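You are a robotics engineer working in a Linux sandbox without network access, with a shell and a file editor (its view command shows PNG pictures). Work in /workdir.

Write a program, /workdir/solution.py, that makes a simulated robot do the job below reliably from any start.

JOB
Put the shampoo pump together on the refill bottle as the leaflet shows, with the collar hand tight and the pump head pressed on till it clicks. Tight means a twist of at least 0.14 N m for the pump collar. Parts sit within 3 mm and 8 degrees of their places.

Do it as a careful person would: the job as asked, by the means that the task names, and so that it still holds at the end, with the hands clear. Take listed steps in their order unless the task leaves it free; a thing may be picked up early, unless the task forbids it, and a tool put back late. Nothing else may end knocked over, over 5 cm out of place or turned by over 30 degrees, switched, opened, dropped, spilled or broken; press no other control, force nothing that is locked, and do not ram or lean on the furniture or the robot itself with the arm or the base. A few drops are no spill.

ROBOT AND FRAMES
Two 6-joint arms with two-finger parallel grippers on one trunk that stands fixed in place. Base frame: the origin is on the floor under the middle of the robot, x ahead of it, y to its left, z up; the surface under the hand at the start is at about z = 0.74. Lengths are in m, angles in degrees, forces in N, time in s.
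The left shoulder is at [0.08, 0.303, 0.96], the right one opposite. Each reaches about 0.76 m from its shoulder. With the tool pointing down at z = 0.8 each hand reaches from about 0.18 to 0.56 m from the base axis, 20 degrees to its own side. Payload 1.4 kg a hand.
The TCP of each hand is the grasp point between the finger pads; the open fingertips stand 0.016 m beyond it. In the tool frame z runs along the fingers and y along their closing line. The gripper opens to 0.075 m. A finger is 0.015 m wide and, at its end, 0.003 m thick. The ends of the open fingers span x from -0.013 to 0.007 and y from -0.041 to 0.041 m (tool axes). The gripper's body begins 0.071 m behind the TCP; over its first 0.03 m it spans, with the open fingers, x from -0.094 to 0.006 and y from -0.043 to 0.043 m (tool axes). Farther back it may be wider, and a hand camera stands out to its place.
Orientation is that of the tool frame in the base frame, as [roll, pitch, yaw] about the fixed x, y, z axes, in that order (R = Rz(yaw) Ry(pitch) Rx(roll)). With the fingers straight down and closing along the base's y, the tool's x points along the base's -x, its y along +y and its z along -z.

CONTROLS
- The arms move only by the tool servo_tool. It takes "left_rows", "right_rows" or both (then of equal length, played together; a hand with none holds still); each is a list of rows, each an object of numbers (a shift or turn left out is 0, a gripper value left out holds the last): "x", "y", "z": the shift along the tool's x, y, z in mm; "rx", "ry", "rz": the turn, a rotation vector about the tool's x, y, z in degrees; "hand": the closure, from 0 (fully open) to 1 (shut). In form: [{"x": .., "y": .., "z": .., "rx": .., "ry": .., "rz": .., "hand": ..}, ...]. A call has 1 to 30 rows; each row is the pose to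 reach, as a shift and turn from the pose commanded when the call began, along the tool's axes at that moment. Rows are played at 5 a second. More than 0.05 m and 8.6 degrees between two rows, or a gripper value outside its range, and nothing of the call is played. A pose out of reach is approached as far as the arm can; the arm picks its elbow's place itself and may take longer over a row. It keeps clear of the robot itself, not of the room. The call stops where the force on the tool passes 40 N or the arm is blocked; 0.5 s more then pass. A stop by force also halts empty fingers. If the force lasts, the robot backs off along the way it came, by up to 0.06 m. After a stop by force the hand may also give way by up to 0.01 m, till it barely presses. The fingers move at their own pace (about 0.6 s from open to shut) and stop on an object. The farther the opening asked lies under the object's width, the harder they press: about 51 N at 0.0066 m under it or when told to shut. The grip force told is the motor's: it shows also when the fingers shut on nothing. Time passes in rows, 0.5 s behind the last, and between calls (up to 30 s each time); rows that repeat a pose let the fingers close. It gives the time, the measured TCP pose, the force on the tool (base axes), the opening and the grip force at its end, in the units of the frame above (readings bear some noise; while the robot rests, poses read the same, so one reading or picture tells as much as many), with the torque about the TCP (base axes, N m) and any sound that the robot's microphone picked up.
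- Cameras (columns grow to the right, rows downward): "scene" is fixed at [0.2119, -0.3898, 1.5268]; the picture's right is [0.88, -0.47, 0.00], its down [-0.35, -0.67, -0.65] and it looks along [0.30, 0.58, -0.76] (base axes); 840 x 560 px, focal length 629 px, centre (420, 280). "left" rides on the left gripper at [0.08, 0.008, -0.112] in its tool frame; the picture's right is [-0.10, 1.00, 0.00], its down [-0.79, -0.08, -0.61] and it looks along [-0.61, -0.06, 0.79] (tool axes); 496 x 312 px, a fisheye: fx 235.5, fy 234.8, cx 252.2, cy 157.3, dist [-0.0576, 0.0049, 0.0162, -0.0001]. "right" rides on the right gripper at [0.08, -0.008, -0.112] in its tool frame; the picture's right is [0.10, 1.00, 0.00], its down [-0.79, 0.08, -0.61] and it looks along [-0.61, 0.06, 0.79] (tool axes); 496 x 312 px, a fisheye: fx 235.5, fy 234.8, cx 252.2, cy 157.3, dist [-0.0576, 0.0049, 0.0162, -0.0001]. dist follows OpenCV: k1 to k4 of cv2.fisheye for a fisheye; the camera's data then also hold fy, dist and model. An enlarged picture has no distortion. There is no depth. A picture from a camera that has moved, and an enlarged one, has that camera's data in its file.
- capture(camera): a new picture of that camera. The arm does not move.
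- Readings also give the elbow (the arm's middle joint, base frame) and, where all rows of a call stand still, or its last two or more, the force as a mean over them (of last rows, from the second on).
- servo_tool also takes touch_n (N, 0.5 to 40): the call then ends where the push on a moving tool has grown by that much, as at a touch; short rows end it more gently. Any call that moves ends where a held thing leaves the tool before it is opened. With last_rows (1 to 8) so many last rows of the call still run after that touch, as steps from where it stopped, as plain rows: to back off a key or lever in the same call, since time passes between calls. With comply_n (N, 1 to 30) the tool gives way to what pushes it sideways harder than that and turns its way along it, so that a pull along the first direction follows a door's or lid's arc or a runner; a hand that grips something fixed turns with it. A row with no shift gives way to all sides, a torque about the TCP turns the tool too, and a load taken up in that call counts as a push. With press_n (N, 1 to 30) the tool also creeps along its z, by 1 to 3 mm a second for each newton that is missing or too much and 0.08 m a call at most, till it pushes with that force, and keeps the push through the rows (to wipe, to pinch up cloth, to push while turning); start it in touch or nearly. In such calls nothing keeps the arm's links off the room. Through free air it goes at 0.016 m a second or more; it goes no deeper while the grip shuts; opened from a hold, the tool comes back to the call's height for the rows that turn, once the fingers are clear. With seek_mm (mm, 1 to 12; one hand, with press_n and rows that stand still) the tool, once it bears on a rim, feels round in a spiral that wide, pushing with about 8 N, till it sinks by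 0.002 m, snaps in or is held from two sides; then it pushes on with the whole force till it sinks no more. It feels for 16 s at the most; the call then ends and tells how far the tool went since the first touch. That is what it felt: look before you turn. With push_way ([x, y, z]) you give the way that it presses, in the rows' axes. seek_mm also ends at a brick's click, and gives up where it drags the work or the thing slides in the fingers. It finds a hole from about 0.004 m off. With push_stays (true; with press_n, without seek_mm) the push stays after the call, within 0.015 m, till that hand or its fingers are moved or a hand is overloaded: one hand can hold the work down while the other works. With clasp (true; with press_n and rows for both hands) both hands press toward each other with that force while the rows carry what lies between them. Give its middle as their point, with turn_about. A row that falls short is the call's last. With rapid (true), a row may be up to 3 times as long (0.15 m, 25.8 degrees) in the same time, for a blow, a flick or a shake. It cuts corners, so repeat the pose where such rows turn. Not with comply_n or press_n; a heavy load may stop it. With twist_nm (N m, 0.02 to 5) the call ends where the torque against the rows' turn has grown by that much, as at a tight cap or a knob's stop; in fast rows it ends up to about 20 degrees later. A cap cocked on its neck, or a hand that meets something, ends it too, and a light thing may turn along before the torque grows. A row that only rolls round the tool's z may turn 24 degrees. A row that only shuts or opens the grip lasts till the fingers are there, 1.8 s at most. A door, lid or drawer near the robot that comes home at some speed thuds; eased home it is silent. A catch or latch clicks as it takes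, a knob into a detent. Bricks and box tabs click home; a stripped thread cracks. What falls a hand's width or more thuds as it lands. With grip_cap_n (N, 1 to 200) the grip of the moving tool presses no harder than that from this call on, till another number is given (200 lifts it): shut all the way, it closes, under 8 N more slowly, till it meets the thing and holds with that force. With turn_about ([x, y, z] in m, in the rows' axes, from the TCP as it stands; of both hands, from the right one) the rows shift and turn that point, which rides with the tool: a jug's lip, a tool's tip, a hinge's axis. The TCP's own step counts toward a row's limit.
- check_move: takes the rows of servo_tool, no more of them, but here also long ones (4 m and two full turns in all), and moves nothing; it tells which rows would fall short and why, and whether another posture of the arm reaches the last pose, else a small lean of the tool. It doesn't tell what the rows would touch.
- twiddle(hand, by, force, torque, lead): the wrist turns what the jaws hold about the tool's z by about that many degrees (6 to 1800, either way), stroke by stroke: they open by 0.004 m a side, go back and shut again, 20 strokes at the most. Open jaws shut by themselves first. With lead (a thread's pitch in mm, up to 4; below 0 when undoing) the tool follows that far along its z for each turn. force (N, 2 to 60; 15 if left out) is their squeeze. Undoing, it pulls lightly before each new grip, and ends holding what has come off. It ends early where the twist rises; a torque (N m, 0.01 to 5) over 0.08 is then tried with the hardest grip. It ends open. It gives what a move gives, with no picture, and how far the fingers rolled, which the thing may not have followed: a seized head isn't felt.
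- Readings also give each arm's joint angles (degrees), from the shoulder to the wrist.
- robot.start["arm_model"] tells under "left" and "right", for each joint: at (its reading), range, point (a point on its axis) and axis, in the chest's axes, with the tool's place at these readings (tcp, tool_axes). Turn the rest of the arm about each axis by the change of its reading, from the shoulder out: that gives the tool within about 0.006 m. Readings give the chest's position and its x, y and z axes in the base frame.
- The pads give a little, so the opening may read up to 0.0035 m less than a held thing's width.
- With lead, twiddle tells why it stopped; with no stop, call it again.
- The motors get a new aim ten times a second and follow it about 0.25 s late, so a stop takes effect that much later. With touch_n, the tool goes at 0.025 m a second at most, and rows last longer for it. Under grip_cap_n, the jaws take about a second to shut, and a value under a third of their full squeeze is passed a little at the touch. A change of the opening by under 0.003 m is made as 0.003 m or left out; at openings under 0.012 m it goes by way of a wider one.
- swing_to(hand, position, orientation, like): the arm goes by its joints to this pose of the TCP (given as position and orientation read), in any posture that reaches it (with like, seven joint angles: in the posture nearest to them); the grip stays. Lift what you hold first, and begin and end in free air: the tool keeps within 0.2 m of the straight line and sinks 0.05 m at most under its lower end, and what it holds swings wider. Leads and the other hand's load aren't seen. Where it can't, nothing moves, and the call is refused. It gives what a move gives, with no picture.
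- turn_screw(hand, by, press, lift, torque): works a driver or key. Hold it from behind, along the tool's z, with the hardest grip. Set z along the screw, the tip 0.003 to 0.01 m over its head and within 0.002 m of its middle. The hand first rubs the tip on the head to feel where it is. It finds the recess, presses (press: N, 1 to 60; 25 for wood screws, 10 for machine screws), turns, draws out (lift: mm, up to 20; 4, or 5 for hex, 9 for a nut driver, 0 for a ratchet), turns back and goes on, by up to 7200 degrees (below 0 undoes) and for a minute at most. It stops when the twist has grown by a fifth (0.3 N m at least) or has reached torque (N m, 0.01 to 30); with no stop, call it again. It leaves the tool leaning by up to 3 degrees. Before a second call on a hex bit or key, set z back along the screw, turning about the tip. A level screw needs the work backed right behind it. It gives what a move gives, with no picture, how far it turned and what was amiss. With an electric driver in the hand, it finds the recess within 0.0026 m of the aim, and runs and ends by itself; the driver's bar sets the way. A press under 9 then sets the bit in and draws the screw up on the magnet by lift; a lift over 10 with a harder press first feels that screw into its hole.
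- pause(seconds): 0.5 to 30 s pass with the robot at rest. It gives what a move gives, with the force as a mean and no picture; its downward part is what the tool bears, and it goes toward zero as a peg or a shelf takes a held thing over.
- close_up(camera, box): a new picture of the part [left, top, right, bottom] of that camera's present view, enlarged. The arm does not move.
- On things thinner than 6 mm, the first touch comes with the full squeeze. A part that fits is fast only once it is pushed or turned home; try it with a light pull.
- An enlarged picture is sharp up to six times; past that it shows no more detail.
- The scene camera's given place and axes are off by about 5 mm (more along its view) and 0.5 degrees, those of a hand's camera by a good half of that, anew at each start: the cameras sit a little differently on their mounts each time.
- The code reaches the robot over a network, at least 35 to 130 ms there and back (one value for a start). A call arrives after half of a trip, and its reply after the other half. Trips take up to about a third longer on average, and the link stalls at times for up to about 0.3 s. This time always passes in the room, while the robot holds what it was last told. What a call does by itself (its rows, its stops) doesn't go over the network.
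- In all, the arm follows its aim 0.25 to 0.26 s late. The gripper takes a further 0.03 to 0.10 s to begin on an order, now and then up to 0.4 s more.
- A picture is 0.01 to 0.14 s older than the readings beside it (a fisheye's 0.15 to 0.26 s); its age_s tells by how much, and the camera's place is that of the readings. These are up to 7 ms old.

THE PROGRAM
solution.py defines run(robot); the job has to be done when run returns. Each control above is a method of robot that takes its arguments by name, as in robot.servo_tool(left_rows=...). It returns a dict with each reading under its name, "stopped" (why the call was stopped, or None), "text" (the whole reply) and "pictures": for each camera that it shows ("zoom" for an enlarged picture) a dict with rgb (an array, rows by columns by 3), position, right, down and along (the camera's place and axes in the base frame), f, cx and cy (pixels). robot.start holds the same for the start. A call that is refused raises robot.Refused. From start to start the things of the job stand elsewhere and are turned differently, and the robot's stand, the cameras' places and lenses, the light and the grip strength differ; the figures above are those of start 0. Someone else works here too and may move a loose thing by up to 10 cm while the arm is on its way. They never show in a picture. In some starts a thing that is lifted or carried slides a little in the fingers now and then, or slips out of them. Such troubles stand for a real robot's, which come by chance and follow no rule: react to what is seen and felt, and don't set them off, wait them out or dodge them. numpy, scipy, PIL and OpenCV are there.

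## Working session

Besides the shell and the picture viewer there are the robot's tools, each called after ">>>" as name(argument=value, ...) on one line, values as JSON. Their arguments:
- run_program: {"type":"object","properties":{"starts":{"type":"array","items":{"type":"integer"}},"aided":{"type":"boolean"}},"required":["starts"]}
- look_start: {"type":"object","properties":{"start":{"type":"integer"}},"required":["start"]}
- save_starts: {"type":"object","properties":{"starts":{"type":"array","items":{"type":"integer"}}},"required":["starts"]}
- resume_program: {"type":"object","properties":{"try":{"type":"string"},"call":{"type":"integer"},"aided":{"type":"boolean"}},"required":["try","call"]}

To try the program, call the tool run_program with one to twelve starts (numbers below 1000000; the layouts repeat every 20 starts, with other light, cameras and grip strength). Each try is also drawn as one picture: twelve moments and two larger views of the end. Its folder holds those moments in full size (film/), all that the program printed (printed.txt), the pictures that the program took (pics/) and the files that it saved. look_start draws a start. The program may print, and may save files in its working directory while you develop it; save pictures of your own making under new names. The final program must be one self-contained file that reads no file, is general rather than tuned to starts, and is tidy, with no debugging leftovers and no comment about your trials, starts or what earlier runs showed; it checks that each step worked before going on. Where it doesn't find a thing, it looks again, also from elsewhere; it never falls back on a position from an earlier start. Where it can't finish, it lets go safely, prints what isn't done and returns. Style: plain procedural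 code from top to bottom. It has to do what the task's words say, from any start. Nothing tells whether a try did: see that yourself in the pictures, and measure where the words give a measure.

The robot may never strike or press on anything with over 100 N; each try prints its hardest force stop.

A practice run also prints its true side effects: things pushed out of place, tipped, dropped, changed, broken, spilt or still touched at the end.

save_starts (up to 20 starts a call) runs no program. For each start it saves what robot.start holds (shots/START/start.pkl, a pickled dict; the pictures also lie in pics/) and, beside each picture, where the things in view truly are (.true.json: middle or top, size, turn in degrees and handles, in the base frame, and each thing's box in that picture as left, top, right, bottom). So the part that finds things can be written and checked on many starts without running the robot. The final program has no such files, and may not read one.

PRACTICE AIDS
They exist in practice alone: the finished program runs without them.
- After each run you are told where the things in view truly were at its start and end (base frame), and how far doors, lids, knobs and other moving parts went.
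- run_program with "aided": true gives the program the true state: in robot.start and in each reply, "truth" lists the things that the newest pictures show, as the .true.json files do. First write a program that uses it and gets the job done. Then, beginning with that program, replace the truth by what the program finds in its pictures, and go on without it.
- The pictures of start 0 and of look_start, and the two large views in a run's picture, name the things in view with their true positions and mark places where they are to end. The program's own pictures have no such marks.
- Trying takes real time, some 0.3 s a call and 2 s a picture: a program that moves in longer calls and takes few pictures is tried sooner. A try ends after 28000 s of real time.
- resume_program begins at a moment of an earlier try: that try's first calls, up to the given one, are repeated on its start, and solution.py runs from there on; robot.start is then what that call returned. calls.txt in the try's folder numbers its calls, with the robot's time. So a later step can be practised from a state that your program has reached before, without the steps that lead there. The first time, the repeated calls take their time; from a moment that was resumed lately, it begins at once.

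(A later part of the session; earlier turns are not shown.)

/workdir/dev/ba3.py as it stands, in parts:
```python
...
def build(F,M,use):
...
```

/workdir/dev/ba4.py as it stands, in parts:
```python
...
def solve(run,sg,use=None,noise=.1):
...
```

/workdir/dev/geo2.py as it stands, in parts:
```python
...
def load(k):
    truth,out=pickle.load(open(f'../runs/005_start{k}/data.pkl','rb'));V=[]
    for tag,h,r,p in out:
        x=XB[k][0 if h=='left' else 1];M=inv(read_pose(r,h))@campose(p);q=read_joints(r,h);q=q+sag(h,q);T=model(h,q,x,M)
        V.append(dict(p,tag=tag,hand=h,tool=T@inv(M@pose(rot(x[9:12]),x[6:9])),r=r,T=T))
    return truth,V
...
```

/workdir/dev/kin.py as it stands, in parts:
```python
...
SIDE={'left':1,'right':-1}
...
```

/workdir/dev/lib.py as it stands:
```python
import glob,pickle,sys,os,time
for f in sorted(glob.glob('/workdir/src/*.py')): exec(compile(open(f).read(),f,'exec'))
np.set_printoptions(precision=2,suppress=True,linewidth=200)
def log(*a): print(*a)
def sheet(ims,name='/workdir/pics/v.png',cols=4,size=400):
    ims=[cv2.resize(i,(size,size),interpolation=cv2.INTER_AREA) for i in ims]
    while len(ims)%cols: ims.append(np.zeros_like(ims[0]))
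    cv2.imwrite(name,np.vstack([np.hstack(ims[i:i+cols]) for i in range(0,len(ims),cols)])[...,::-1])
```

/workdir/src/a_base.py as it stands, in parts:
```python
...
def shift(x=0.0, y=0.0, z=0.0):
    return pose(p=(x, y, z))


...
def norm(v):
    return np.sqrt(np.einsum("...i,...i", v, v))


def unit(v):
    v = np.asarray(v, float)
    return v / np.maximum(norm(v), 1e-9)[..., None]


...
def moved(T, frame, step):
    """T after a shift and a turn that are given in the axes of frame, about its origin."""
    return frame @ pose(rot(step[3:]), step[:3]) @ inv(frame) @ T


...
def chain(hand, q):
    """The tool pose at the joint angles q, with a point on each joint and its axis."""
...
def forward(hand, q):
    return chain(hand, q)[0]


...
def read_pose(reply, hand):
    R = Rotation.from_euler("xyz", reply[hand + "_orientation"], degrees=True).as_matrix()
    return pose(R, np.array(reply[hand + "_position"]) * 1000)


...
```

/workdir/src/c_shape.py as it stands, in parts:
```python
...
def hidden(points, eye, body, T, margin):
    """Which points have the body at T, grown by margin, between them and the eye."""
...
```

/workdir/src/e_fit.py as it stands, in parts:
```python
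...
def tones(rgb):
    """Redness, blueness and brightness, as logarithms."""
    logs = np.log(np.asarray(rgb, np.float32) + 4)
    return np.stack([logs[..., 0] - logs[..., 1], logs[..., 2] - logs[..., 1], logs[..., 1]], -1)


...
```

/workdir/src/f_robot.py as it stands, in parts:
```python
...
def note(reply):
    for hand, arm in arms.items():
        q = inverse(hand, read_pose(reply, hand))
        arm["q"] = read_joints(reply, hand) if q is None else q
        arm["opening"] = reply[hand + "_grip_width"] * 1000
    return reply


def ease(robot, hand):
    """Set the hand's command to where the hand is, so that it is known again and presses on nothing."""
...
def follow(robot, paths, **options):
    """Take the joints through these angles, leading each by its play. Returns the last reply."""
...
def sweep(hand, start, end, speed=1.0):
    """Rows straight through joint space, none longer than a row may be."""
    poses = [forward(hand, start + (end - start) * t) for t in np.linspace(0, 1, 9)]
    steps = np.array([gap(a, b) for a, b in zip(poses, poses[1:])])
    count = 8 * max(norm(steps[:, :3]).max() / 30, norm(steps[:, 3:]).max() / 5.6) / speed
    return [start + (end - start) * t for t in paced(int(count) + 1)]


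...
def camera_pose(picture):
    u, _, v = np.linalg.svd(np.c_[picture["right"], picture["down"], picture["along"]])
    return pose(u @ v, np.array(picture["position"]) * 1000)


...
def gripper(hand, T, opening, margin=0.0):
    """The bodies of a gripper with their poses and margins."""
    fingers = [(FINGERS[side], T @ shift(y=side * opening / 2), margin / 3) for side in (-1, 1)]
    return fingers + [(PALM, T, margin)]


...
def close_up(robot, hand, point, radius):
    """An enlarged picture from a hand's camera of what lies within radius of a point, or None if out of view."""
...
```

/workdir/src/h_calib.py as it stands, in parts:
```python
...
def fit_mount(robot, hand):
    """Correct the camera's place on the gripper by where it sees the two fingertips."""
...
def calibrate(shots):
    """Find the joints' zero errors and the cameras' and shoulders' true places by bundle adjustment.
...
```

View /workdir/start0/pics/000_scene.png

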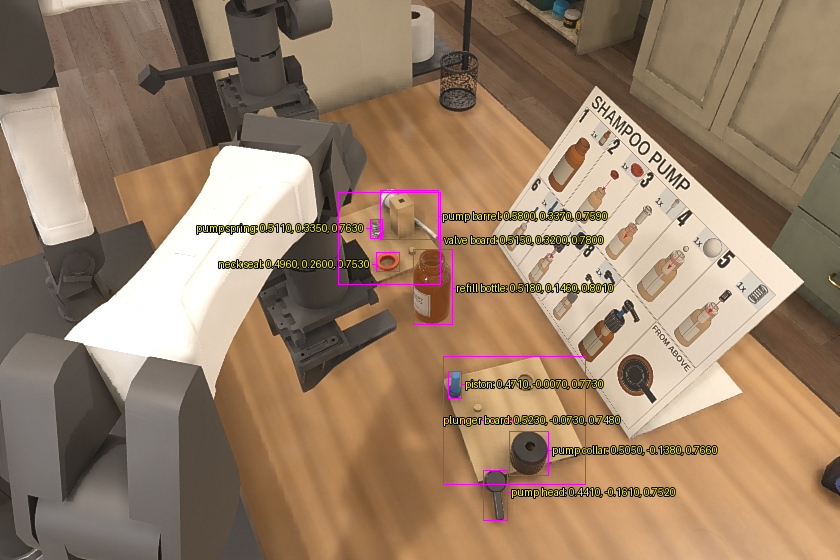

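View /workdir/start0/pics/000_left.png

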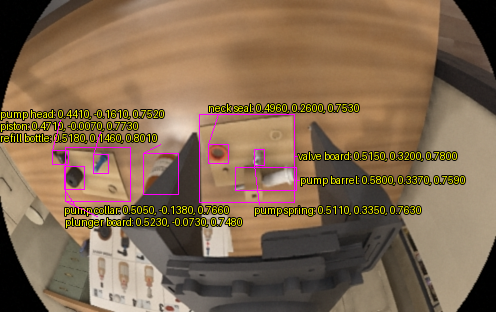

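View /workdir/pics/s_ball.png

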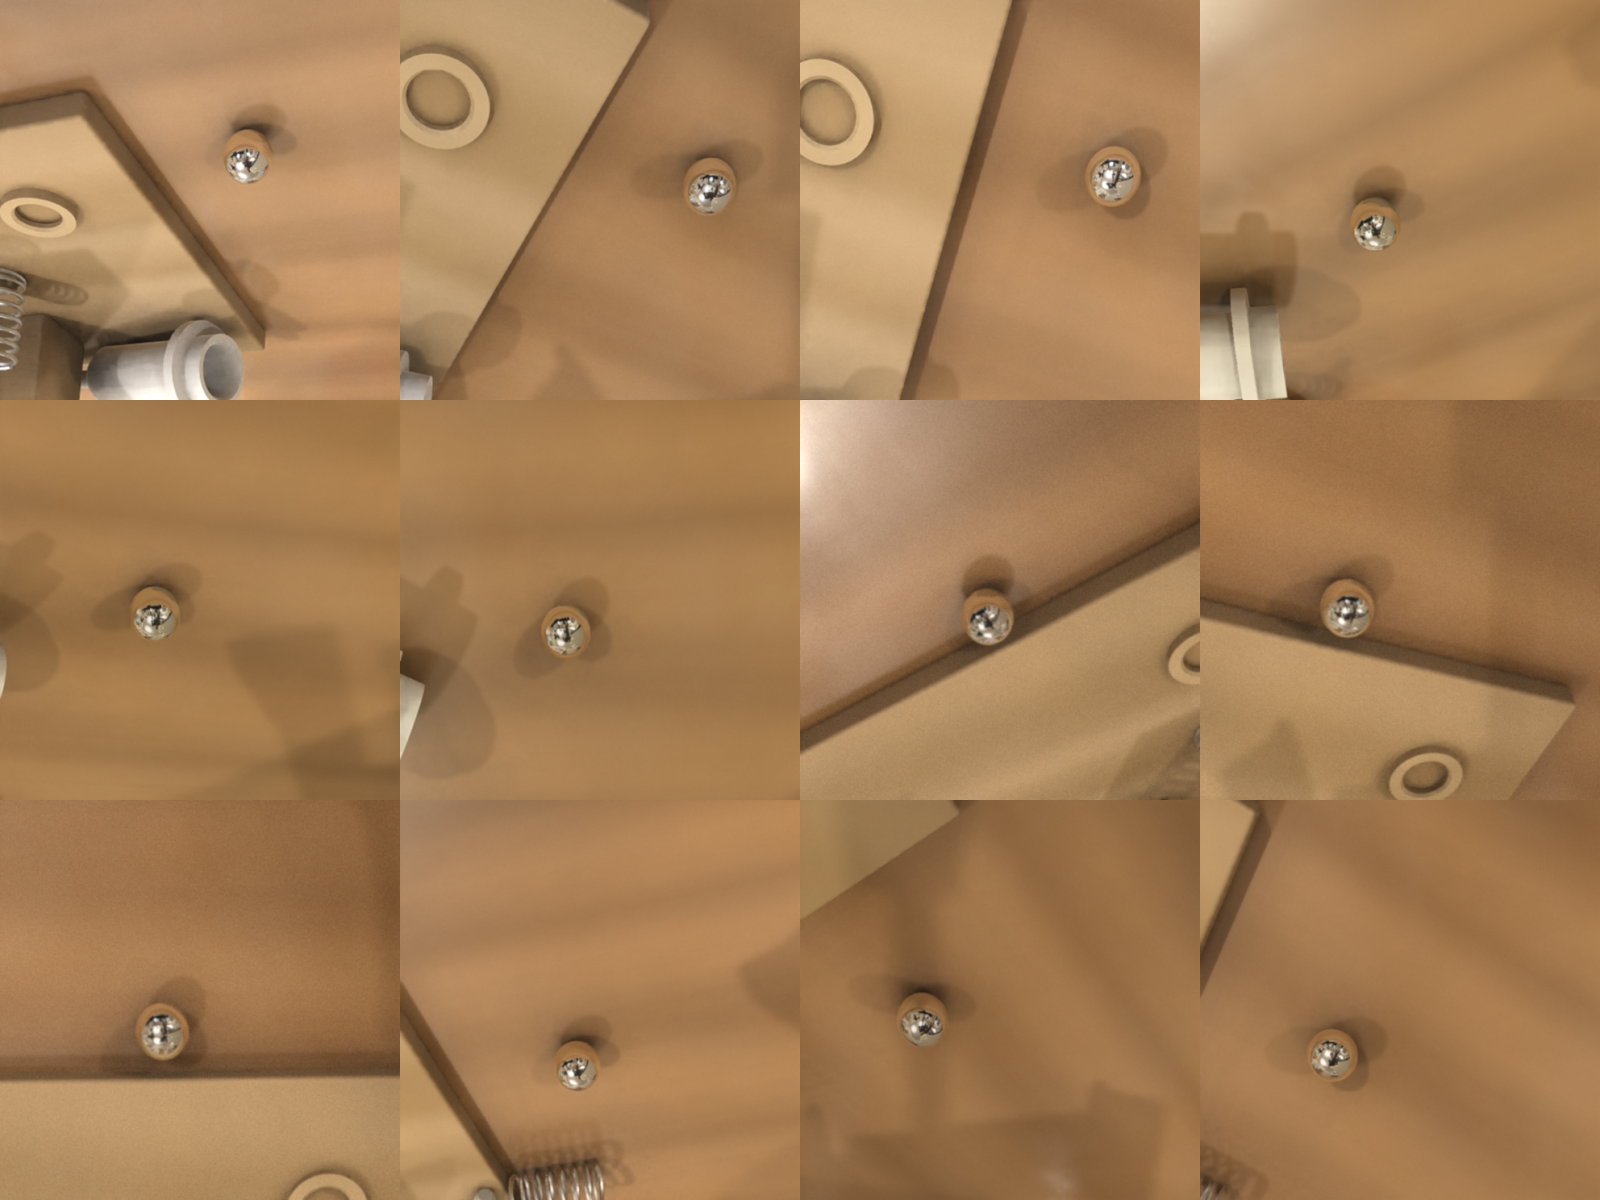

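```bash
cd /workdir; cat dev/e2.py dev/mv.py; sed -n 1,60p dev/geo2.py; cat dev/leaf.py; cat runs/004_start0/calls.txt | head -20
```

```text
def run(robot):
    rng=np.random.default_rng(int(robot.start['left_position'][0]*1e4))
    out=[];t0=time.time()
    for h in SIDE: r=swing(robot,h,ik(h,pose(DOWN,[0.33,0.33*SIDE[h],1.0])))
    for it in range(22):
        goal={}
        for h,s in SIDE.items():
            while True:
                R=rz(rng.uniform(-70,30)*s)@ry(-rng.uniform(-10,60))@DOWN@rz(rng.uniform(-70,70))
                p=[rng.uniform(.3,.52),s*rng.uniform(.14,.42),rng.uniform(.93,1.0)]
                q=ik(h,pose(R,p))
                if ok(q,5):
                    L=line(h,CMD[h],q)
                    if len(L)<13 and all(fk(h,x)[2,3]>.92 and (fk(h,x)@[.08,0,-.112,1])[2]>.92 and fk(h,x)[0,3]<.55 and fk(h,x)[1,3]*s>.12 for x in L): break
            goal[h]=L
        mode=it%4
        n=max(map(len,goal.values()))
        for h in SIDE:
            q=goal[h][-1];goal[h]+= [q]*(n-len(goal[h]))
            d=np.array([1,1,1,-1,1,1.])
            amp=[[0,0],[1.5,-1.2,1,-.8,.6,-.4,0],[2,-1.5,1,-.5,0],[1.2,1.2,-.9,-.9,.6,.6,0]][mode]
            goal[h]+=[q+a*d for a in amp]
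        r=play(robot,goal)
        r2=robot.pause(seconds=.5)
        rec={'r':{k:v for k,v in r2.items() if k!='pictures'},'cmd':dict(CMD)}
        for h in SIDE:
            print(mode,h,r['time'],r['stopped'],ik(h,reading(r,h))-CMD[h],ik(h,reading(r2,h))-CMD[h],(reading(r2,h)-fk(h,CMD[h]))[:3,3]*1e3)
            rec[h]=robot.capture(camera=h)['pictures'][h]
        out.append(rec)
    pickle.dump((robot.start,out),open('data.pkl','wb'))
    print(time.time()-t0)
import time,os,pickle
np.set_printoptions(precision=2,suppress=True,linewidth=200)
CMD={}
LOG=[]
def swing(robot,h,q):
    T=fk(h,q);CMD[h]=q
    return robot.swing_to(hand=h,position=T[:3,3].tolist(),orientation=Rot.from_matrix(T[:3,:3]).as_euler('xyz',degrees=True).tolist(),like=np.insert(q,2,0).tolist())
def play(robot,paths,grip={},**kw):
    n=max(len(p) for p in paths.values());args={}
    for h,p in paths.items():
        p=list(p)+[p[-1]]*(n-len(p));B=np.linalg.inv(fk(h,CMD[h]));rows=[]
        for q in p:
            D=B@fk(h,q);row=dict(zip(('x','y','z','rx','ry','rz'),map(float,np.r_[D[:3,3]*1e3,Rot.from_matrix(D[:3,:3]).as_rotvec()/RAD])))
            if h in grip: row['hand']=grip[h]
            rows.append(row)
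        args[h+'_rows']=rows;CMD[h]=p[-1]
    return robot.servo_tool(**args,**kw)
def line(h,a,b,mm=45,deg=8):
    for n in range(1,200):
        p=[a+(b-a)*k/n for k in range(n+1)];Ts=[fk(h,q) for q in p]
        if all(np.linalg.norm(A[:3,3]-B[:3,3])<mm/1e3 and Rot.from_matrix(A[:3,:3].T@B[:3,:3]).magnitude()<deg*RAD for A,B in zip(Ts,Ts[1:])): return p[1:]
def ok(q,m=3): return q is not None and (q>LO+m).all() and (q<HI-m).all()
DOWN=rz(180)@rx(180)
from ba4 import *
XB=pickle.load(open('cal005b.pkl','rb'))
GAUGE={0:(1.3,2,0),1:(-.5,0,0),2:(-.8,0,0),3:(-.55,9,-2)}
def load(k):
    truth,out=pickle.load(open(f'../runs/005_start{k}/data.pkl','rb'));V=[]
    for tag,h,r,p in out:
        x=XB[k][0 if h=='left' else 1];M=inv(read_pose(r,h))@campose(p);q=read_joints(r,h);q=q+sag(h,q);T=model(h,q,x,M)
        V.append(dict(p,tag=tag,hand=h,tool=T@inv(M@pose(rot(x[9:12]),x[6:9])),r=r,T=T))
    return truth,V
def triangulate(V,UV):
    A=0;b=0
    for v,u in zip(V,UV):
        d=v['T'][:3,:3]@unit(np.r_[(u+.5-[v['cx'],v['cy']])/v['f'],1]);P=np.eye(3)-np.outer(d,d);A=A+P;b=b+P@v['T'][:3,3]
    return np.linalg.solve(A,b)
def gauge(k):
    truth,V=load(k);A=[];B=[]
    for name,f in (('neck seal',lambda I:(I[...,0]>1.8*I[...,1])&(I[...,1]<1.6*I[...,2])),('piston',lambda I:I[...,2]>1.3*I[...,0])):
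        W=[v for v in V if v['tag']==name];UV=[]
        for v in W:
            m=cv2.erode(f(cv2.blur(v['rgb'],(3,3)).astype(float)).astype(np.uint8),np.ones((3,3)));n,l,st,_=cv2.connectedComponentsWithStats(m);s=st[1+st[1:,4].argmax()];UV.append(s[:2]+s[2:4]/2)
        A.append(np.array(truth[name]['centre'])*1e3);B.append(triangulate(W,UV))
    R=rz(heading(B[0]-B[1])-heading(A[0]-A[1]));return shift(*np.mean(B,0))@R@shift(*-np.mean(A,0))
if __name__=='__main__':
    for k in range(4): G=gauge(k);print(heading(G[:3,0]),G[:3,3])
def gauge6(k):
    out,new=pickle.load(open('m8.pkl','rb'));truth=load(k)[0]
    names=list(new);A=np.array([truth[n]['centre'] for n in names])*1e3;B=np.array([at(out[n,k],new[n]['middle']) for n in names])
    R=Rotation.align_vectors(B-B.mean(0),A-A.mean(0))[0].as_matrix();return pose(R,B.mean(0)-R@A.mean(0))
import pickle,cv2,numpy as np
ims=[]
sift=cv2.SIFT_create()
ref=pickle.load(open('shots/0/start.pkl','rb'))['pictures']['scene']['rgb']
q=np.float32([[597,86],[803,280],[632,437],[490,235]]);d=np.float32([[0,0],[480,0],[480,400],[0,400]])
H=cv2.getPerspectiveTransform(q,d);R=cv2.warpPerspective(ref,H,(480,400),flags=cv2.INTER_CUBIC)
k0,d0=sift.detectAndCompute(R,None)
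for i in range(20):
    im=pickle.load(open(f'shots/{i}/start.pkl','rb'))['pictures']['scene']['rgb']
    im2=cv2.warpPerspective(im,np.array([[1,0,300],[0,1,200],[0,0,1.]])@H,(1100,900),flags=cv2.INTER_CUBIC)
    k,dd=sift.detectAndCompute(im2,None)
    m=[a for a,b in cv2.BFMatcher().knnMatch(d0,dd,k=2) if a.distance<.8*b.distance]
    G,ok=cv2.findHomography(np.float32([k[a.trainIdx].pt for a in m]),np.float32([k0[a.queryIdx].pt for a in m]),cv2.RANSAC,3)
    ims.append(cv2.warpPerspective(im2,G,(480,400))[210:400,90:480])
cv2.imwrite('pics/v.png',np.vstack([np.hstack(ims[i:i+4]) for i in range(0,20,4)])[...,::-1])
1 0.8 s swing_to
2 2.2 s swing_to
3 5.2 s servo_tool
4 6.3 s pause
5 6.5 s capture
6 6.5 s capture
7 10.2 s servo_tool
8 11.3 s pause
9 11.4 s capture
10 11.5 s capture
11 13.9 s servo_tool
12 15.0 s pause
13 15.1 s capture
14 15.2 s capture
15 18.2 s servo_tool
16 19.3 s pause
17 19.4 s capture
18 19.5 s capture
19 21.8 s servo_tool
20 22.9 s pause
```

```bash
cd /workdir/dev; rm -f ba_004*.pkl tr_004*.pkl r3.pkl m2.pkl; cat > p2.py <<'E'
from lib import *
st=pickle.load(open('../shots/0/start.pkl','rb'))
for h in SIDE: arms[h]=dict(base=np.eye(4),offset=np.zeros(6),mount=inv(read_pose(st,h)@JAWS)@camera_pose(st['pictures'][h]))
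rng=np.random.default_rng(0)
gx,gy=np.meshgrid(np.arange(380,641,20.),np.arange(-60,500,20.));G=np.c_[gx.ravel(),gy.ravel(),np.full(gx.size,755)]
def vis(T):
    C=T@arms['left']['mount'];p=at(inv(C),G);a=np.degrees(np.arccos(unit(p)[:,2]));u=unit(p[:,:2])*a[:,None]
    ok=(abs(u[:,0])<52)&(abs(u[:,1])<36)
    for b,P,m in gripper('left',T,75,1.5): ok&=~hidden(G,C[:3,3],b,P,m)
    return ok,norm(p),C
cands=[]
while len(cands)<600:
    q=np.array([rng.uniform(-35,35),rng.uniform(-40,45),rng.uniform(50,150),rng.uniform(-10,85),rng.uniform(55,125),rng.uniform(-90,90)]).round()
    T,pts,ax=chain('left',q)
    P=np.vstack([at(T,PALM_SKIN[::8]),at(T,[[0,40,15],[0,-40,15]])])
    if P[:,2].min()<915 or P[:,1].min()<75 or P[:,0].max()>560 or P[:,0].min()<130 or T[2,3]>1060 or T[2,2]>-.3: continue
    ok,d,C=vis(T)
    if ok.mean()<.3: continue
    cands.append((q,T,ok,d,C))
pickle.dump(cands,open('p2.pkl','wb'))
cands.sort(key=lambda c:-(c[2]/c[3]**2).sum())
for q,T,ok,d,C in cands[:40]: print(q,T[:3,3].round(),C[:3,3].round(),round(ok.mean(),2),np.median(d[ok]).round())
E
python3 p2.py
```

```text
[ 20.   2. 111.  53. 116.  32.] [358. 247. 948.] [ 246.  200. 1012.] 0.91 406.0
[ -2.   8. 106.  42.  95. -15.] [422. 339. 941.] [ 306.  352. 1014.] 0.86 393.0
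[ 4. 21. 82. 66. 87. 22.] [430. 249. 967.] [ 332.  238. 1063.] 0.88 397.0
[ 14.  39.  61.  79.  96. -20.] [457. 234. 943.] [ 389.  274. 1056.] 0.74 368.0
[ 22.   3. 107.  45.  83.  23.] [369. 135. 964.] [ 256.  169. 1035.] 0.9 414.0
[ 12.  29.  77.  65. 105.  50.] [463. 225. 936.] [ 377.  157. 1019.] 0.68 360.0
[ -3.  -7. 126.  26.  88.  13.] [394. 302. 935.] [265. 287. 981.] 0.8 395.0
[  1.  21.  81.  67. 105.   7.] [430. 331. 974.] [ 330.  301. 1064.] 0.79 394.0
[ -5.   1. 116.  25.  90. -37.] [447. 360. 955.] [ 326.  404. 1006.] 0.8 404.0
[  1. -13. 131.  26.  68. -16.] [367. 244. 942.] [253. 314. 973.] 0.8 411.0
[  4. -10. 123.  38. 109. -16.] [360. 345. 960.] [ 238.  344. 1024.] 0.86 427.0
[  9.  29.  76.  64. 105. -31.] [472. 300. 954.] [ 389.  331. 1059.] 0.67 370.0
[-10. -20. 126.  48.  85.  13.] [308. 319. 965.] [ 190.  296. 1031.] 1.0 464.0
[ 22.  -1. 103.  58.  91.  26.] [344. 168. 992.] [ 232.  180. 1071.] 0.98 453.0
[-27.  -3. 117.  39.  73. -40.] [367. 432. 948.] [ 246.  468. 1003.] 0.97 466.0
[ -4. -22. 139.  19.  86.  -1.] [362. 310. 944.] [226. 317. 968.] 0.82 421.0
[-30.   5. 111.  36.  67. -41.] [402. 453. 943.] [278. 493. 988.] 0.91 451.0
[ 11.  27.  77.  67. 117. -21.] [455. 314. 975.] [ 364.  312. 1078.] 0.73 388.0
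[ 19.  -2. 115.  54.  83.   9.] [307. 186. 941.] [ 212.  227. 1032.] 0.87 433.0
[-13.  19.  89.  59.  80.  22.] [431. 339. 953.] [ 334.  313. 1047.] 0.7 387.0
[ 21.   6. 104.  65.  85.  -7.] [314. 193. 952.] [ 241.  249. 1055.] 0.86 429.0
[ 24.  17.  84.  82. 119.  31.] [358. 234. 996.] [ 262.  184. 1081.] 0.9 442.0
[ -2. -15. 129.  25.  95. -39.] [388. 354. 969.] [ 267.  395. 1018.] 0.85 440.0
[ 19.  -2. 104.  58.  80.  14.] [334. 164. 995.] [ 230.  207. 1074.] 0.94 455.0
[-19.  18.  94.  34.  69. -73.] [518. 436. 965.] [ 427.  525. 1019.] 0.77 419.0
[ 3. 28. 73. 77. 78. 54.] [434. 211. 975.] [ 375.  178. 1095.] 0.74 399.0
[-3. 31. 69. 70. 71. 33.] [474. 245. 976.] [ 383.  240. 1080.] 0.69 382.0
[-14.   1. 111.  41.  96. -12.] [388. 409. 956.] [ 268.  391. 1022.] 0.74 411.0
[-13. -11. 136.   3.  75. -51.] [432. 376. 956.] [314. 444. 976.] 0.78 429.0
[ 14. -23. 134.  44.  80.   7.] [273. 212. 938.] [ 161.  257. 1004.] 0.92 458.0
[  5.  26.  74.  82.  96. -11.] [397. 296. 977.] [ 325.  313. 1093.] 0.78 412.0
[-10.  22.  74.  81.  63.   3.] [ 405.  282. 1016.] [ 312.  319. 1110.] 0.9 442.0
[-11.  17.  93.  77.  81. -64.] [351. 370. 945.] [ 317.  457. 1046.] 0.77 421.0
[ 15.   5. 101.  69. 101.  22.] [330. 244. 970.] [ 236.  223. 1068.] 0.86 439.0
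[13. 27. 81. 67. 65. 39.] [405. 122. 961.] [ 331.  146. 1075.] 0.7 395.0
[  9.  11. 104.  34.  90.  55.] [469. 199. 951.] [ 359.  154. 1020.] 0.58 364.0
[14. 14. 83. 67. 95. -2.] [ 411.  229. 1003.] [ 307.  255. 1089.] 0.85 438.0
[ 13.   1. 100.  71.  99.  55.] [336. 226. 991.] [ 255.  165. 1084.] 0.9 453.0
[-23.  -7. 118.  60.  63. -69.] [315. 366. 950.] [ 238.  463. 1010.] 0.93 472.0
[ 14. -17. 128.  49.  90.  42.] [290. 212. 944.] [ 183.  189. 1027.] 0.88 450.0
```

```bash
cd /workdir/dev; cat > p3.py <<'E'
from lib import *
st=pickle.load(open('../shots/0/start.pkl','rb'))
M=inv(read_pose(st,'left')@JAWS)@camera_pose(st['pictures']['left'])
cands=pickle.load(open('p2.pkl','rb'))
def cam(q,x,tip=False):
    B=moved(np.eye(4),shift(60,300,960),x[12:18]);T=moved(np.eye(4),shift(400,200,800),x[18:24])@B@forward('left',q+x[:6])@JAWS
    if not tip: T=T@moved(M,TIPS,x[6:12])
    T[:3,3]+=(T[:3,3]-[400,200,800])*x[24]
    return T
def jac(q,tip=False):
    T=cam(q,np.zeros(25),tip);return np.array([gap(T,cam(q,d/1000,tip))*1000 for d in np.eye(25)]).T
def info(q):
    J=jac(q);C=J[:,:6]@J[:,:6].T*.01+np.diag([.5,.5,.5,.05,.05,.05])**2
    return J.T@np.linalg.solve(C,J)
I=[info(c[0]) for c in cands]
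q0=np.array([-7,9,105,80,92,-1.])
P=np.diag(np.r_[[2]*6,[.5]*3,[.25]*3,8,3,2,.3,.3,.001,[1e3]*6,1]**-2.)+info(q0)
rng=np.random.default_rng(0);W=[]
while len(W)<60:
    q=np.array([rng.uniform(-35,50),rng.uniform(0,70),rng.uniform(50,150),rng.uniform(-40,80),rng.uniform(55,125),rng.uniform(-110,110)]);T=forward('left',q)
    if 750<T[2,3]<900 and 350<T[0,3]<600 and 0<T[1,3]<450 and T[2,2]<-.3: W.append(jac(q,True)[:3])
W=np.vstack(W);Q=W.T@W/60
def cost(S):
    v=np.array([cands[i][2]*(400/cands[i][3])**2 for i in S]).sum(0)
    return np.sqrt(np.trace(Q@np.linalg.inv(P+sum(I[i] for i in S))))+.3*np.mean(np.maximum(5-v,0))
for n in (7,8):
    S=list(range(n))
    for it in range(3):
        for k in range(n): S[k]=min(range(len(cands)),key=lambda i:cost(S[:k]+[i]+S[k+1:]))
    print(n,cost(S),np.sqrt(np.trace(Q@np.linalg.inv(P+sum(I[i] for i in S)))))
    for i in S: q,T,ok,d,C=cands[i];print(q,T[:3,3].round(),C[:3,3].round(),round(ok.mean(),2),np.median(d[ok]).round())
E
python3 p3.py
```

```text
7 1.3442772339987832 1.13588681181071
[ 27.   9. 121.  -9. 124. -43.] [504. 206. 981.] [ 377.  256. 1000.] 0.34 363.0
[ 24. -31. 114.  73. 117.  53.] [ 254.  262. 1047.] [ 140.  199. 1092.] 0.83 543.0
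[13. 27. 81. 67. 65. 39.] [405. 122. 961.] [ 331.  146. 1075.] 0.7 395.0
[ 14.  39.  61.  79.  96. -20.] [457. 234. 943.] [ 389.  274. 1056.] 0.74 368.0
[-13. -11. 136.   3.  75. -51.] [432. 376. 956.] [314. 444. 976.] 0.78 429.0
[ 20.   2. 111.  53. 116.  32.] [358. 247. 948.] [ 246.  200. 1012.] 0.91 406.0
[-30.  28.  84.  71.  75.  69.] [418. 411. 934.] [ 414.  362. 1062.] 0.36 330.0
8 1.1957992451863437 1.0534765855936978
[ 23.  -6. 134.   6. 106. -82.] [442. 233. 960.] [ 372.  314. 1047.] 0.61 379.0
[ 24. -31. 114.  73. 117.  53.] [ 254.  262. 1047.] [ 140.  199. 1092.] 0.83 543.0
[  5.  13. 109.  20.  58.  71.] [474. 140. 977.] [ 366.  146. 1063.] 0.6 366.0
[ 14.  39.  61.  79.  96. -20.] [457. 234. 943.] [ 389.  274. 1056.] 0.74 368.0
[-25.  21. 106.  82.  56.  39.] [310. 288. 952.] [ 298.  311. 1087.] 0.62 465.0
[ -4. -22. 139.  19.  86.  -1.] [362. 310. 944.] [226. 317. 968.] 0.82 421.0
[ 12.  29.  77.  65. 105.  50.] [463. 225. 936.] [ 377.  157. 1019.] 0.68 360.0
[-26.  33.  71.  70.  85. -62.] [428. 506. 936.] [ 353.  563. 1037.] 0.6 419.0
```

```bash
cd /workdir; cat > build.py <<'E'
"""build.py final | build.py [dev/experiment.py]  -> solution.py"""
import glob,sys,re
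src=''.join(open(f).read() for f in sorted(glob.glob('/workdir/src/*.py')))
if sys.argv[1:]==['final']:
    src=''.join(l for l in src.splitlines(True) if not l.rstrip().endswith('# DEBUG'))
else:
    src+='\n\n'+open('/workdir/dev/hook.py').read()
    if sys.argv[1:]: src+='\n\n'+open(sys.argv[1]).read()
    src+='\nrun=hooked(run)\n'
compile(src,'solution.py','exec')
open('/workdir/solution.py','w').write(src)
print(len(src.splitlines()),'lines')
E
cat > dev/hook.py <<'E'
import pickle,time,os,traceback,sys
np.set_printoptions(precision=2,suppress=True,linewidth=200,legacy='1.25')
DEV={'calls':0,'time':0,'truth':{},'first':{},'t0':time.time()}
def fmt(a):
    if isinstance(a,float): return '%.2f'%a
    if isinstance(a,dict): return '{'+', '.join(f'{k}: {fmt(v)}' for k,v in a.items())+'}'
    if isinstance(a,(list,tuple)): return '['+', '.join(map(fmt,a))+']'
    if isinstance(a,np.ndarray) and a.shape==(4,4): return '<%s z%s x%s>'%(a[:3,3].round(1),a[:3,2].round(2),a[:3,0].round(2))
    return str(a)
def log(*a):
    with open('log.txt','a') as f: f.write('%d %.0fs '%(DEV['calls'],DEV['time'])+' '.join(map(fmt,a))+'\n')
def keep_truth(r):
    t=r.get('truth')
    if t:
        for x in (t['things'] if isinstance(t,dict) and 'things' in t else t):
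            if isinstance(x,dict): DEV['truth'][x['name']]=dict(x,call=DEV['calls']);DEV['first'].setdefault(x['name'],x)
class Spy:
    def __init__(s,robot): s.robot=robot;s.start=robot.start;s.Refused=robot.Refused;keep_truth(robot.start)
    def __getattr__(s,name):
        def call(**k):
            DEV['calls']+=1
            try: r=getattr(s.robot,name)(**k)
            except s.Refused as e:
                log('REFUSED',name,str(e)[:300]);raise
            DEV['time']=r.get('time',DEV['time']);keep_truth(r);DEV['reply']={k:v for k,v in r.items() if k!='pictures'}
            return r
        return call
def dump(name,obj):
    with open(name,'wb') as f: pickle.dump(obj,f)
def hooked(f):
    def g(robot):
        try: f(Spy(robot))
        except Exception:
            log(traceback.format_exc());print(traceback.format_exc()[-400:])
        log('real',time.time()-DEV['t0'],'cpu',time.process_time())
    return g
E
cat > src/k_survey.py <<'E'


# ---------------------------------------------------------------- the first look round

# Joint angles, well above everything on the table, that show it from many sides and turn every joint.
REST = np.array([-7.0, 9, 105, 80, 92, -1])
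SURVEY = np.array([[-26, 33, 71, 70, 85, -62], [-13, -11, 136, 3, 75, -51], [23, -6, 134, 6, 106, -82],
                   [14, 39, 61, 79, 96, -20], [12, 29, 77, 65, 105, 50], [5, 13, 109, 20, 58, 71],
                   [-4, -22, 139, 19, 86, -1], [24, -31, 114, 73, 117, 53], [-25, 21, 106, 82, 56, 39]], float)


def wake(robot):
    for hand in SIDE:
        picture = robot.start["pictures"][hand]
        lens = {key: picture[key] for key in ("f", "fy", "cx", "cy", "dist")} | {"size": picture["rgb"].shape[:2]}
        arms[hand] = {"base": np.eye(4), "offset": np.zeros(6), "lens": lens, "holds": None,
                      "mount": inv(read_pose(robot.start, hand) @ JAWS) @ camera_pose(picture)}
    note(robot.start)
    for hand in SIDE:
        ease(robot, hand)


def look_round(robot):
    """Take both hands through the survey poses. Returns fisheye shots for calibration and enlarged views."""
    shots, views = [], []
    for step, (left, right) in enumerate([(REST, REST), *zip(SURVEY, np.roll(SURVEY, -4, 0))]):
        follow(robot, {hand: sweep(hand, arms[hand]["q"], q) for hand, q in zip(SIDE, (left, right))})
        note(robot.pause(seconds=0.5))
        for hand, s in SIDE.items():
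            rgb = robot.capture(camera=hand)["pictures"][hand]["rgb"]
            shots.append({"hand": hand, "q": arms[hand]["q"], "grey": cv2.cvtColor(rgb, cv2.COLOR_RGB2GRAY)})
            if step == 0:
                arms[hand]["table"] = np.median(tones(rgb[10:90, 150:350]), (0, 1))
                arms[hand]["mount doubt"] = 0.4 if fit_mount(robot, hand) else 3
            else:
                views += [close_up(robot, hand, [500, s * y, TABLE], 170) for y in (90, 350)]
    return shots, [view for view in views if view]
E
cat > dev/x_survey.py <<'E'
def run(robot):
    wake(robot)
    shots,views=look_round(robot)
    import copy
    before=copy.deepcopy(arms)
    t=time.process_time()
    spots=calibrate(shots)
    log('cal time',time.process_time()-t)
    for v in views: v.pop('hands');v['rgb']=cv2.imencode('.png',v['rgb'])[1]
    dump('survey.pkl',dict(before=before,arms=arms,shots=shots,views=views,spots=spots,truth=DEV['first'],last=DEV['truth']))
E
cd dev; cat > p4.py <<'E'
from lib import *
for h,L in (('left',SURVEY),('right',np.roll(SURVEY,-4,0))):
    L=[REST,*L,REST]
    for a,b in zip(L,L[1:]):
        rows=sweep(h,a,b);P=np.vstack([at(forward(h,q),np.vstack([PALM_SKIN,[[0,40,15],[0,-40,15]]])) for q in rows])
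        st=np.array([gap(forward(h,x),forward(h,y)) for x,y in zip([a]+rows,rows)])
        print(h,len(rows),P.min(0).round(),P.max(0).round(),norm(st[:,:3]).max().round(),norm(st[:,3:]).max().round(1))
E
python3 p4.py
```

```text
left 9 [201. 295. 920.] [ 521.  590. 1116.] 34.0 6.8
left 9 [274. 284. 919.] [ 522.  581. 1126.] 19.0 6.6
left 11 [278. 135. 915.] [ 484.  468. 1108.] 17.0 6.4
left 15 [298. 123. 915.] [ 557.  336. 1119.] 5.0 6.5
left 14 [333. 116. 918.] [ 556.  302. 1121.] 2.0 6.7
left 12 [332. 100. 908.] [ 551.  301. 1119.] 11.0 6.2
left 14 [196. 115. 928.] [ 527.  360. 1124.] 19.0 6.9
left 8 [105. 157. 937.] [ 386.  355. 1229.] 26.0 5.6
left 18 [109. 155. 929.] [ 388.  456. 1225.] 9.0 6.4
left 14 [191. 260. 925.] [ 395.  453. 1119.] 6.0 6.8
right 9 [ 201. -384.  919.] [ 550. -116. 1121.] 32.0 6.5
right 12 [ 332. -301.  908.] [ 551. -100. 1119.] 11.0 6.2
right 14 [ 196. -360.  928.] [ 527. -115. 1124.] 19.0 6.9
right 8 [ 105. -355.  937.] [ 386. -157. 1229.] 26.0 5.6
right 18 [ 109. -456.  929.] [ 388. -155. 1225.] 9.0 6.4
right 23 [ 242. -590.  894.] [ 521. -270. 1118.] 15.0 6.7
right 9 [ 274. -581.  919.] [ 522. -284. 1126.] 19.0 6.6
right 11 [ 278. -468.  915.] [ 484. -135. 1108.] 17.0 6.4
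right 15 [ 298. -336.  915.] [ 557. -123. 1119.] 5.0 6.5
right 8 [ 191. -386.  927.] [ 547. -152. 1121.] 35.0 6.7
```

```bash
cd /workdir; python3 build.py dev/x_survey.py
```

```text
887 lines
```

>>> run_program(starts=[0], aided=true)

```text
start 0: the program ran to its end; ended at 57 s after 82 calls; force stops 0; side effects: none; picture: runs/007_start0/film.png
truly, at the start (base frame, m): refill bottle middle [0.518, 0.146, 0.801], turned -103.0 degrees; neck seal middle [0.496, 0.26, 0.753], turned 87.0 degrees; pump barrel middle [0.58, 0.337, 0.759], turned -163.0 degrees; pump spring middle [0.511, 0.335, 0.763], turned 21.0 degrees; piston middle [0.471, -0.007, 0.773], turned -134.0 degrees; pump collar middle [0.505, -0.138, 0.766], turned 87.0 degrees; pump head middle [0.441, -0.161, 0.752], turned -112.0 degrees; valve board middle [0.515, 0.32, 0.78], turned -90.0 degrees; plunger board middle [0.523, -0.073, 0.748], turned -103.0 degrees
truly, at the end (base frame, m): refill bottle middle [0.518, 0.146, 0.801], turned -103.0 degrees; neck seal middle [0.496, 0.26, 0.753], turned 87.0 degrees; pump barrel middle [0.58, 0.337, 0.759], turned -163.0 degrees; valve ball middle [0.468, 0.438, 0.746], turned -165.0 degrees; pump spring middle [0.511, 0.335, 0.763], turned 21.0 degrees; piston middle [0.471, -0.007, 0.773], turned -134.0 degrees; pump collar middle [0.505, -0.138, 0.766], turned 87.0 degrees; pump head middle [0.441, -0.161, 0.752], turned -112.0 degrees; plunger board middle [0.523, -0.073, 0.748], turned -103.0 degrees; valve board middle [0.515, 0.32, 0.78], turned -90.0 degrees; shampoo pump leaflet middle [0.764, 0.02, 0.873], turned -96.0 degrees
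```

```bash
cd /workdir; cat runs/007_start0/log.txt; du -sh runs/007_start0/*; df -h /workdir | tail -1; cd dev; cat > s0.py <<'E'
from lib import *
d=pickle.load(open('../runs/007_start0/survey.pkl','rb'))
print(d['truth'].keys(), d['truth']['shampoo pump leaflet'])
sheet([cv2.imdecode(v['rgb'],1) for v in d['views']],cols=6,size=300)
E
python3 s0.py
```

```text
7 6s mount left {-1: None, 1: None} [0. 0. 0. 0. 0. 0.]
10 6s mount right {-1: None, 1: None} [0. 0. 0. 0. 0. 0.]
82 56s calibration 552 [ 46  91  14  99 136 226 226 157  21 209 190 158 278  18 125  89 241 141 118  38] 0.15 [-1.41  0.04 -0.82  2.23  1.34 -0.5   1.31 -0.44 -5.27 -0.2  -0.54  0.01  4.35 -1.39 -1.9   0.25 -0.1   0.  ] [ 1.21 -0.07 -0.52 -4.12 -1.5  -2.14 -0.44 -0.86 -3.42 -0.09 -0.43 -0.03 -4.35  1.39  1.9   0.2   0.09  0.  ] 0.07
82 56s cal time 6.07
82 56s real 316.14 cpu 8.08
4.0K	runs/007_start0/calls.txt
3.4M	runs/007_start0/film
1.6M	runs/007_start0/film.png
4.0K	runs/007_start0/log.txt
18M	runs/007_start0/pics
0	runs/007_start0/printed.txt
44K	runs/007_start0/solution.py
12M	runs/007_start0/survey.pkl
/dev/vda        252G  1.9G   80G   3% /
dict_keys(['refill bottle', 'neck seal', 'pump barrel', 'pump spring', 'piston', 'pump collar', 'pump head', 'valve board', 'plunger board', 'valve ball', 'shampoo pump leaflet', 'tape measure']) {'name': 'shampoo pump leaflet', 'centre': [0.764, 0.02, 0.873], 'size': [0.42, 0.193, 0.265], 'yaw': -96.0, 'tilt': 0, 'foot_top_z': [0.74, 1.005]}
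```

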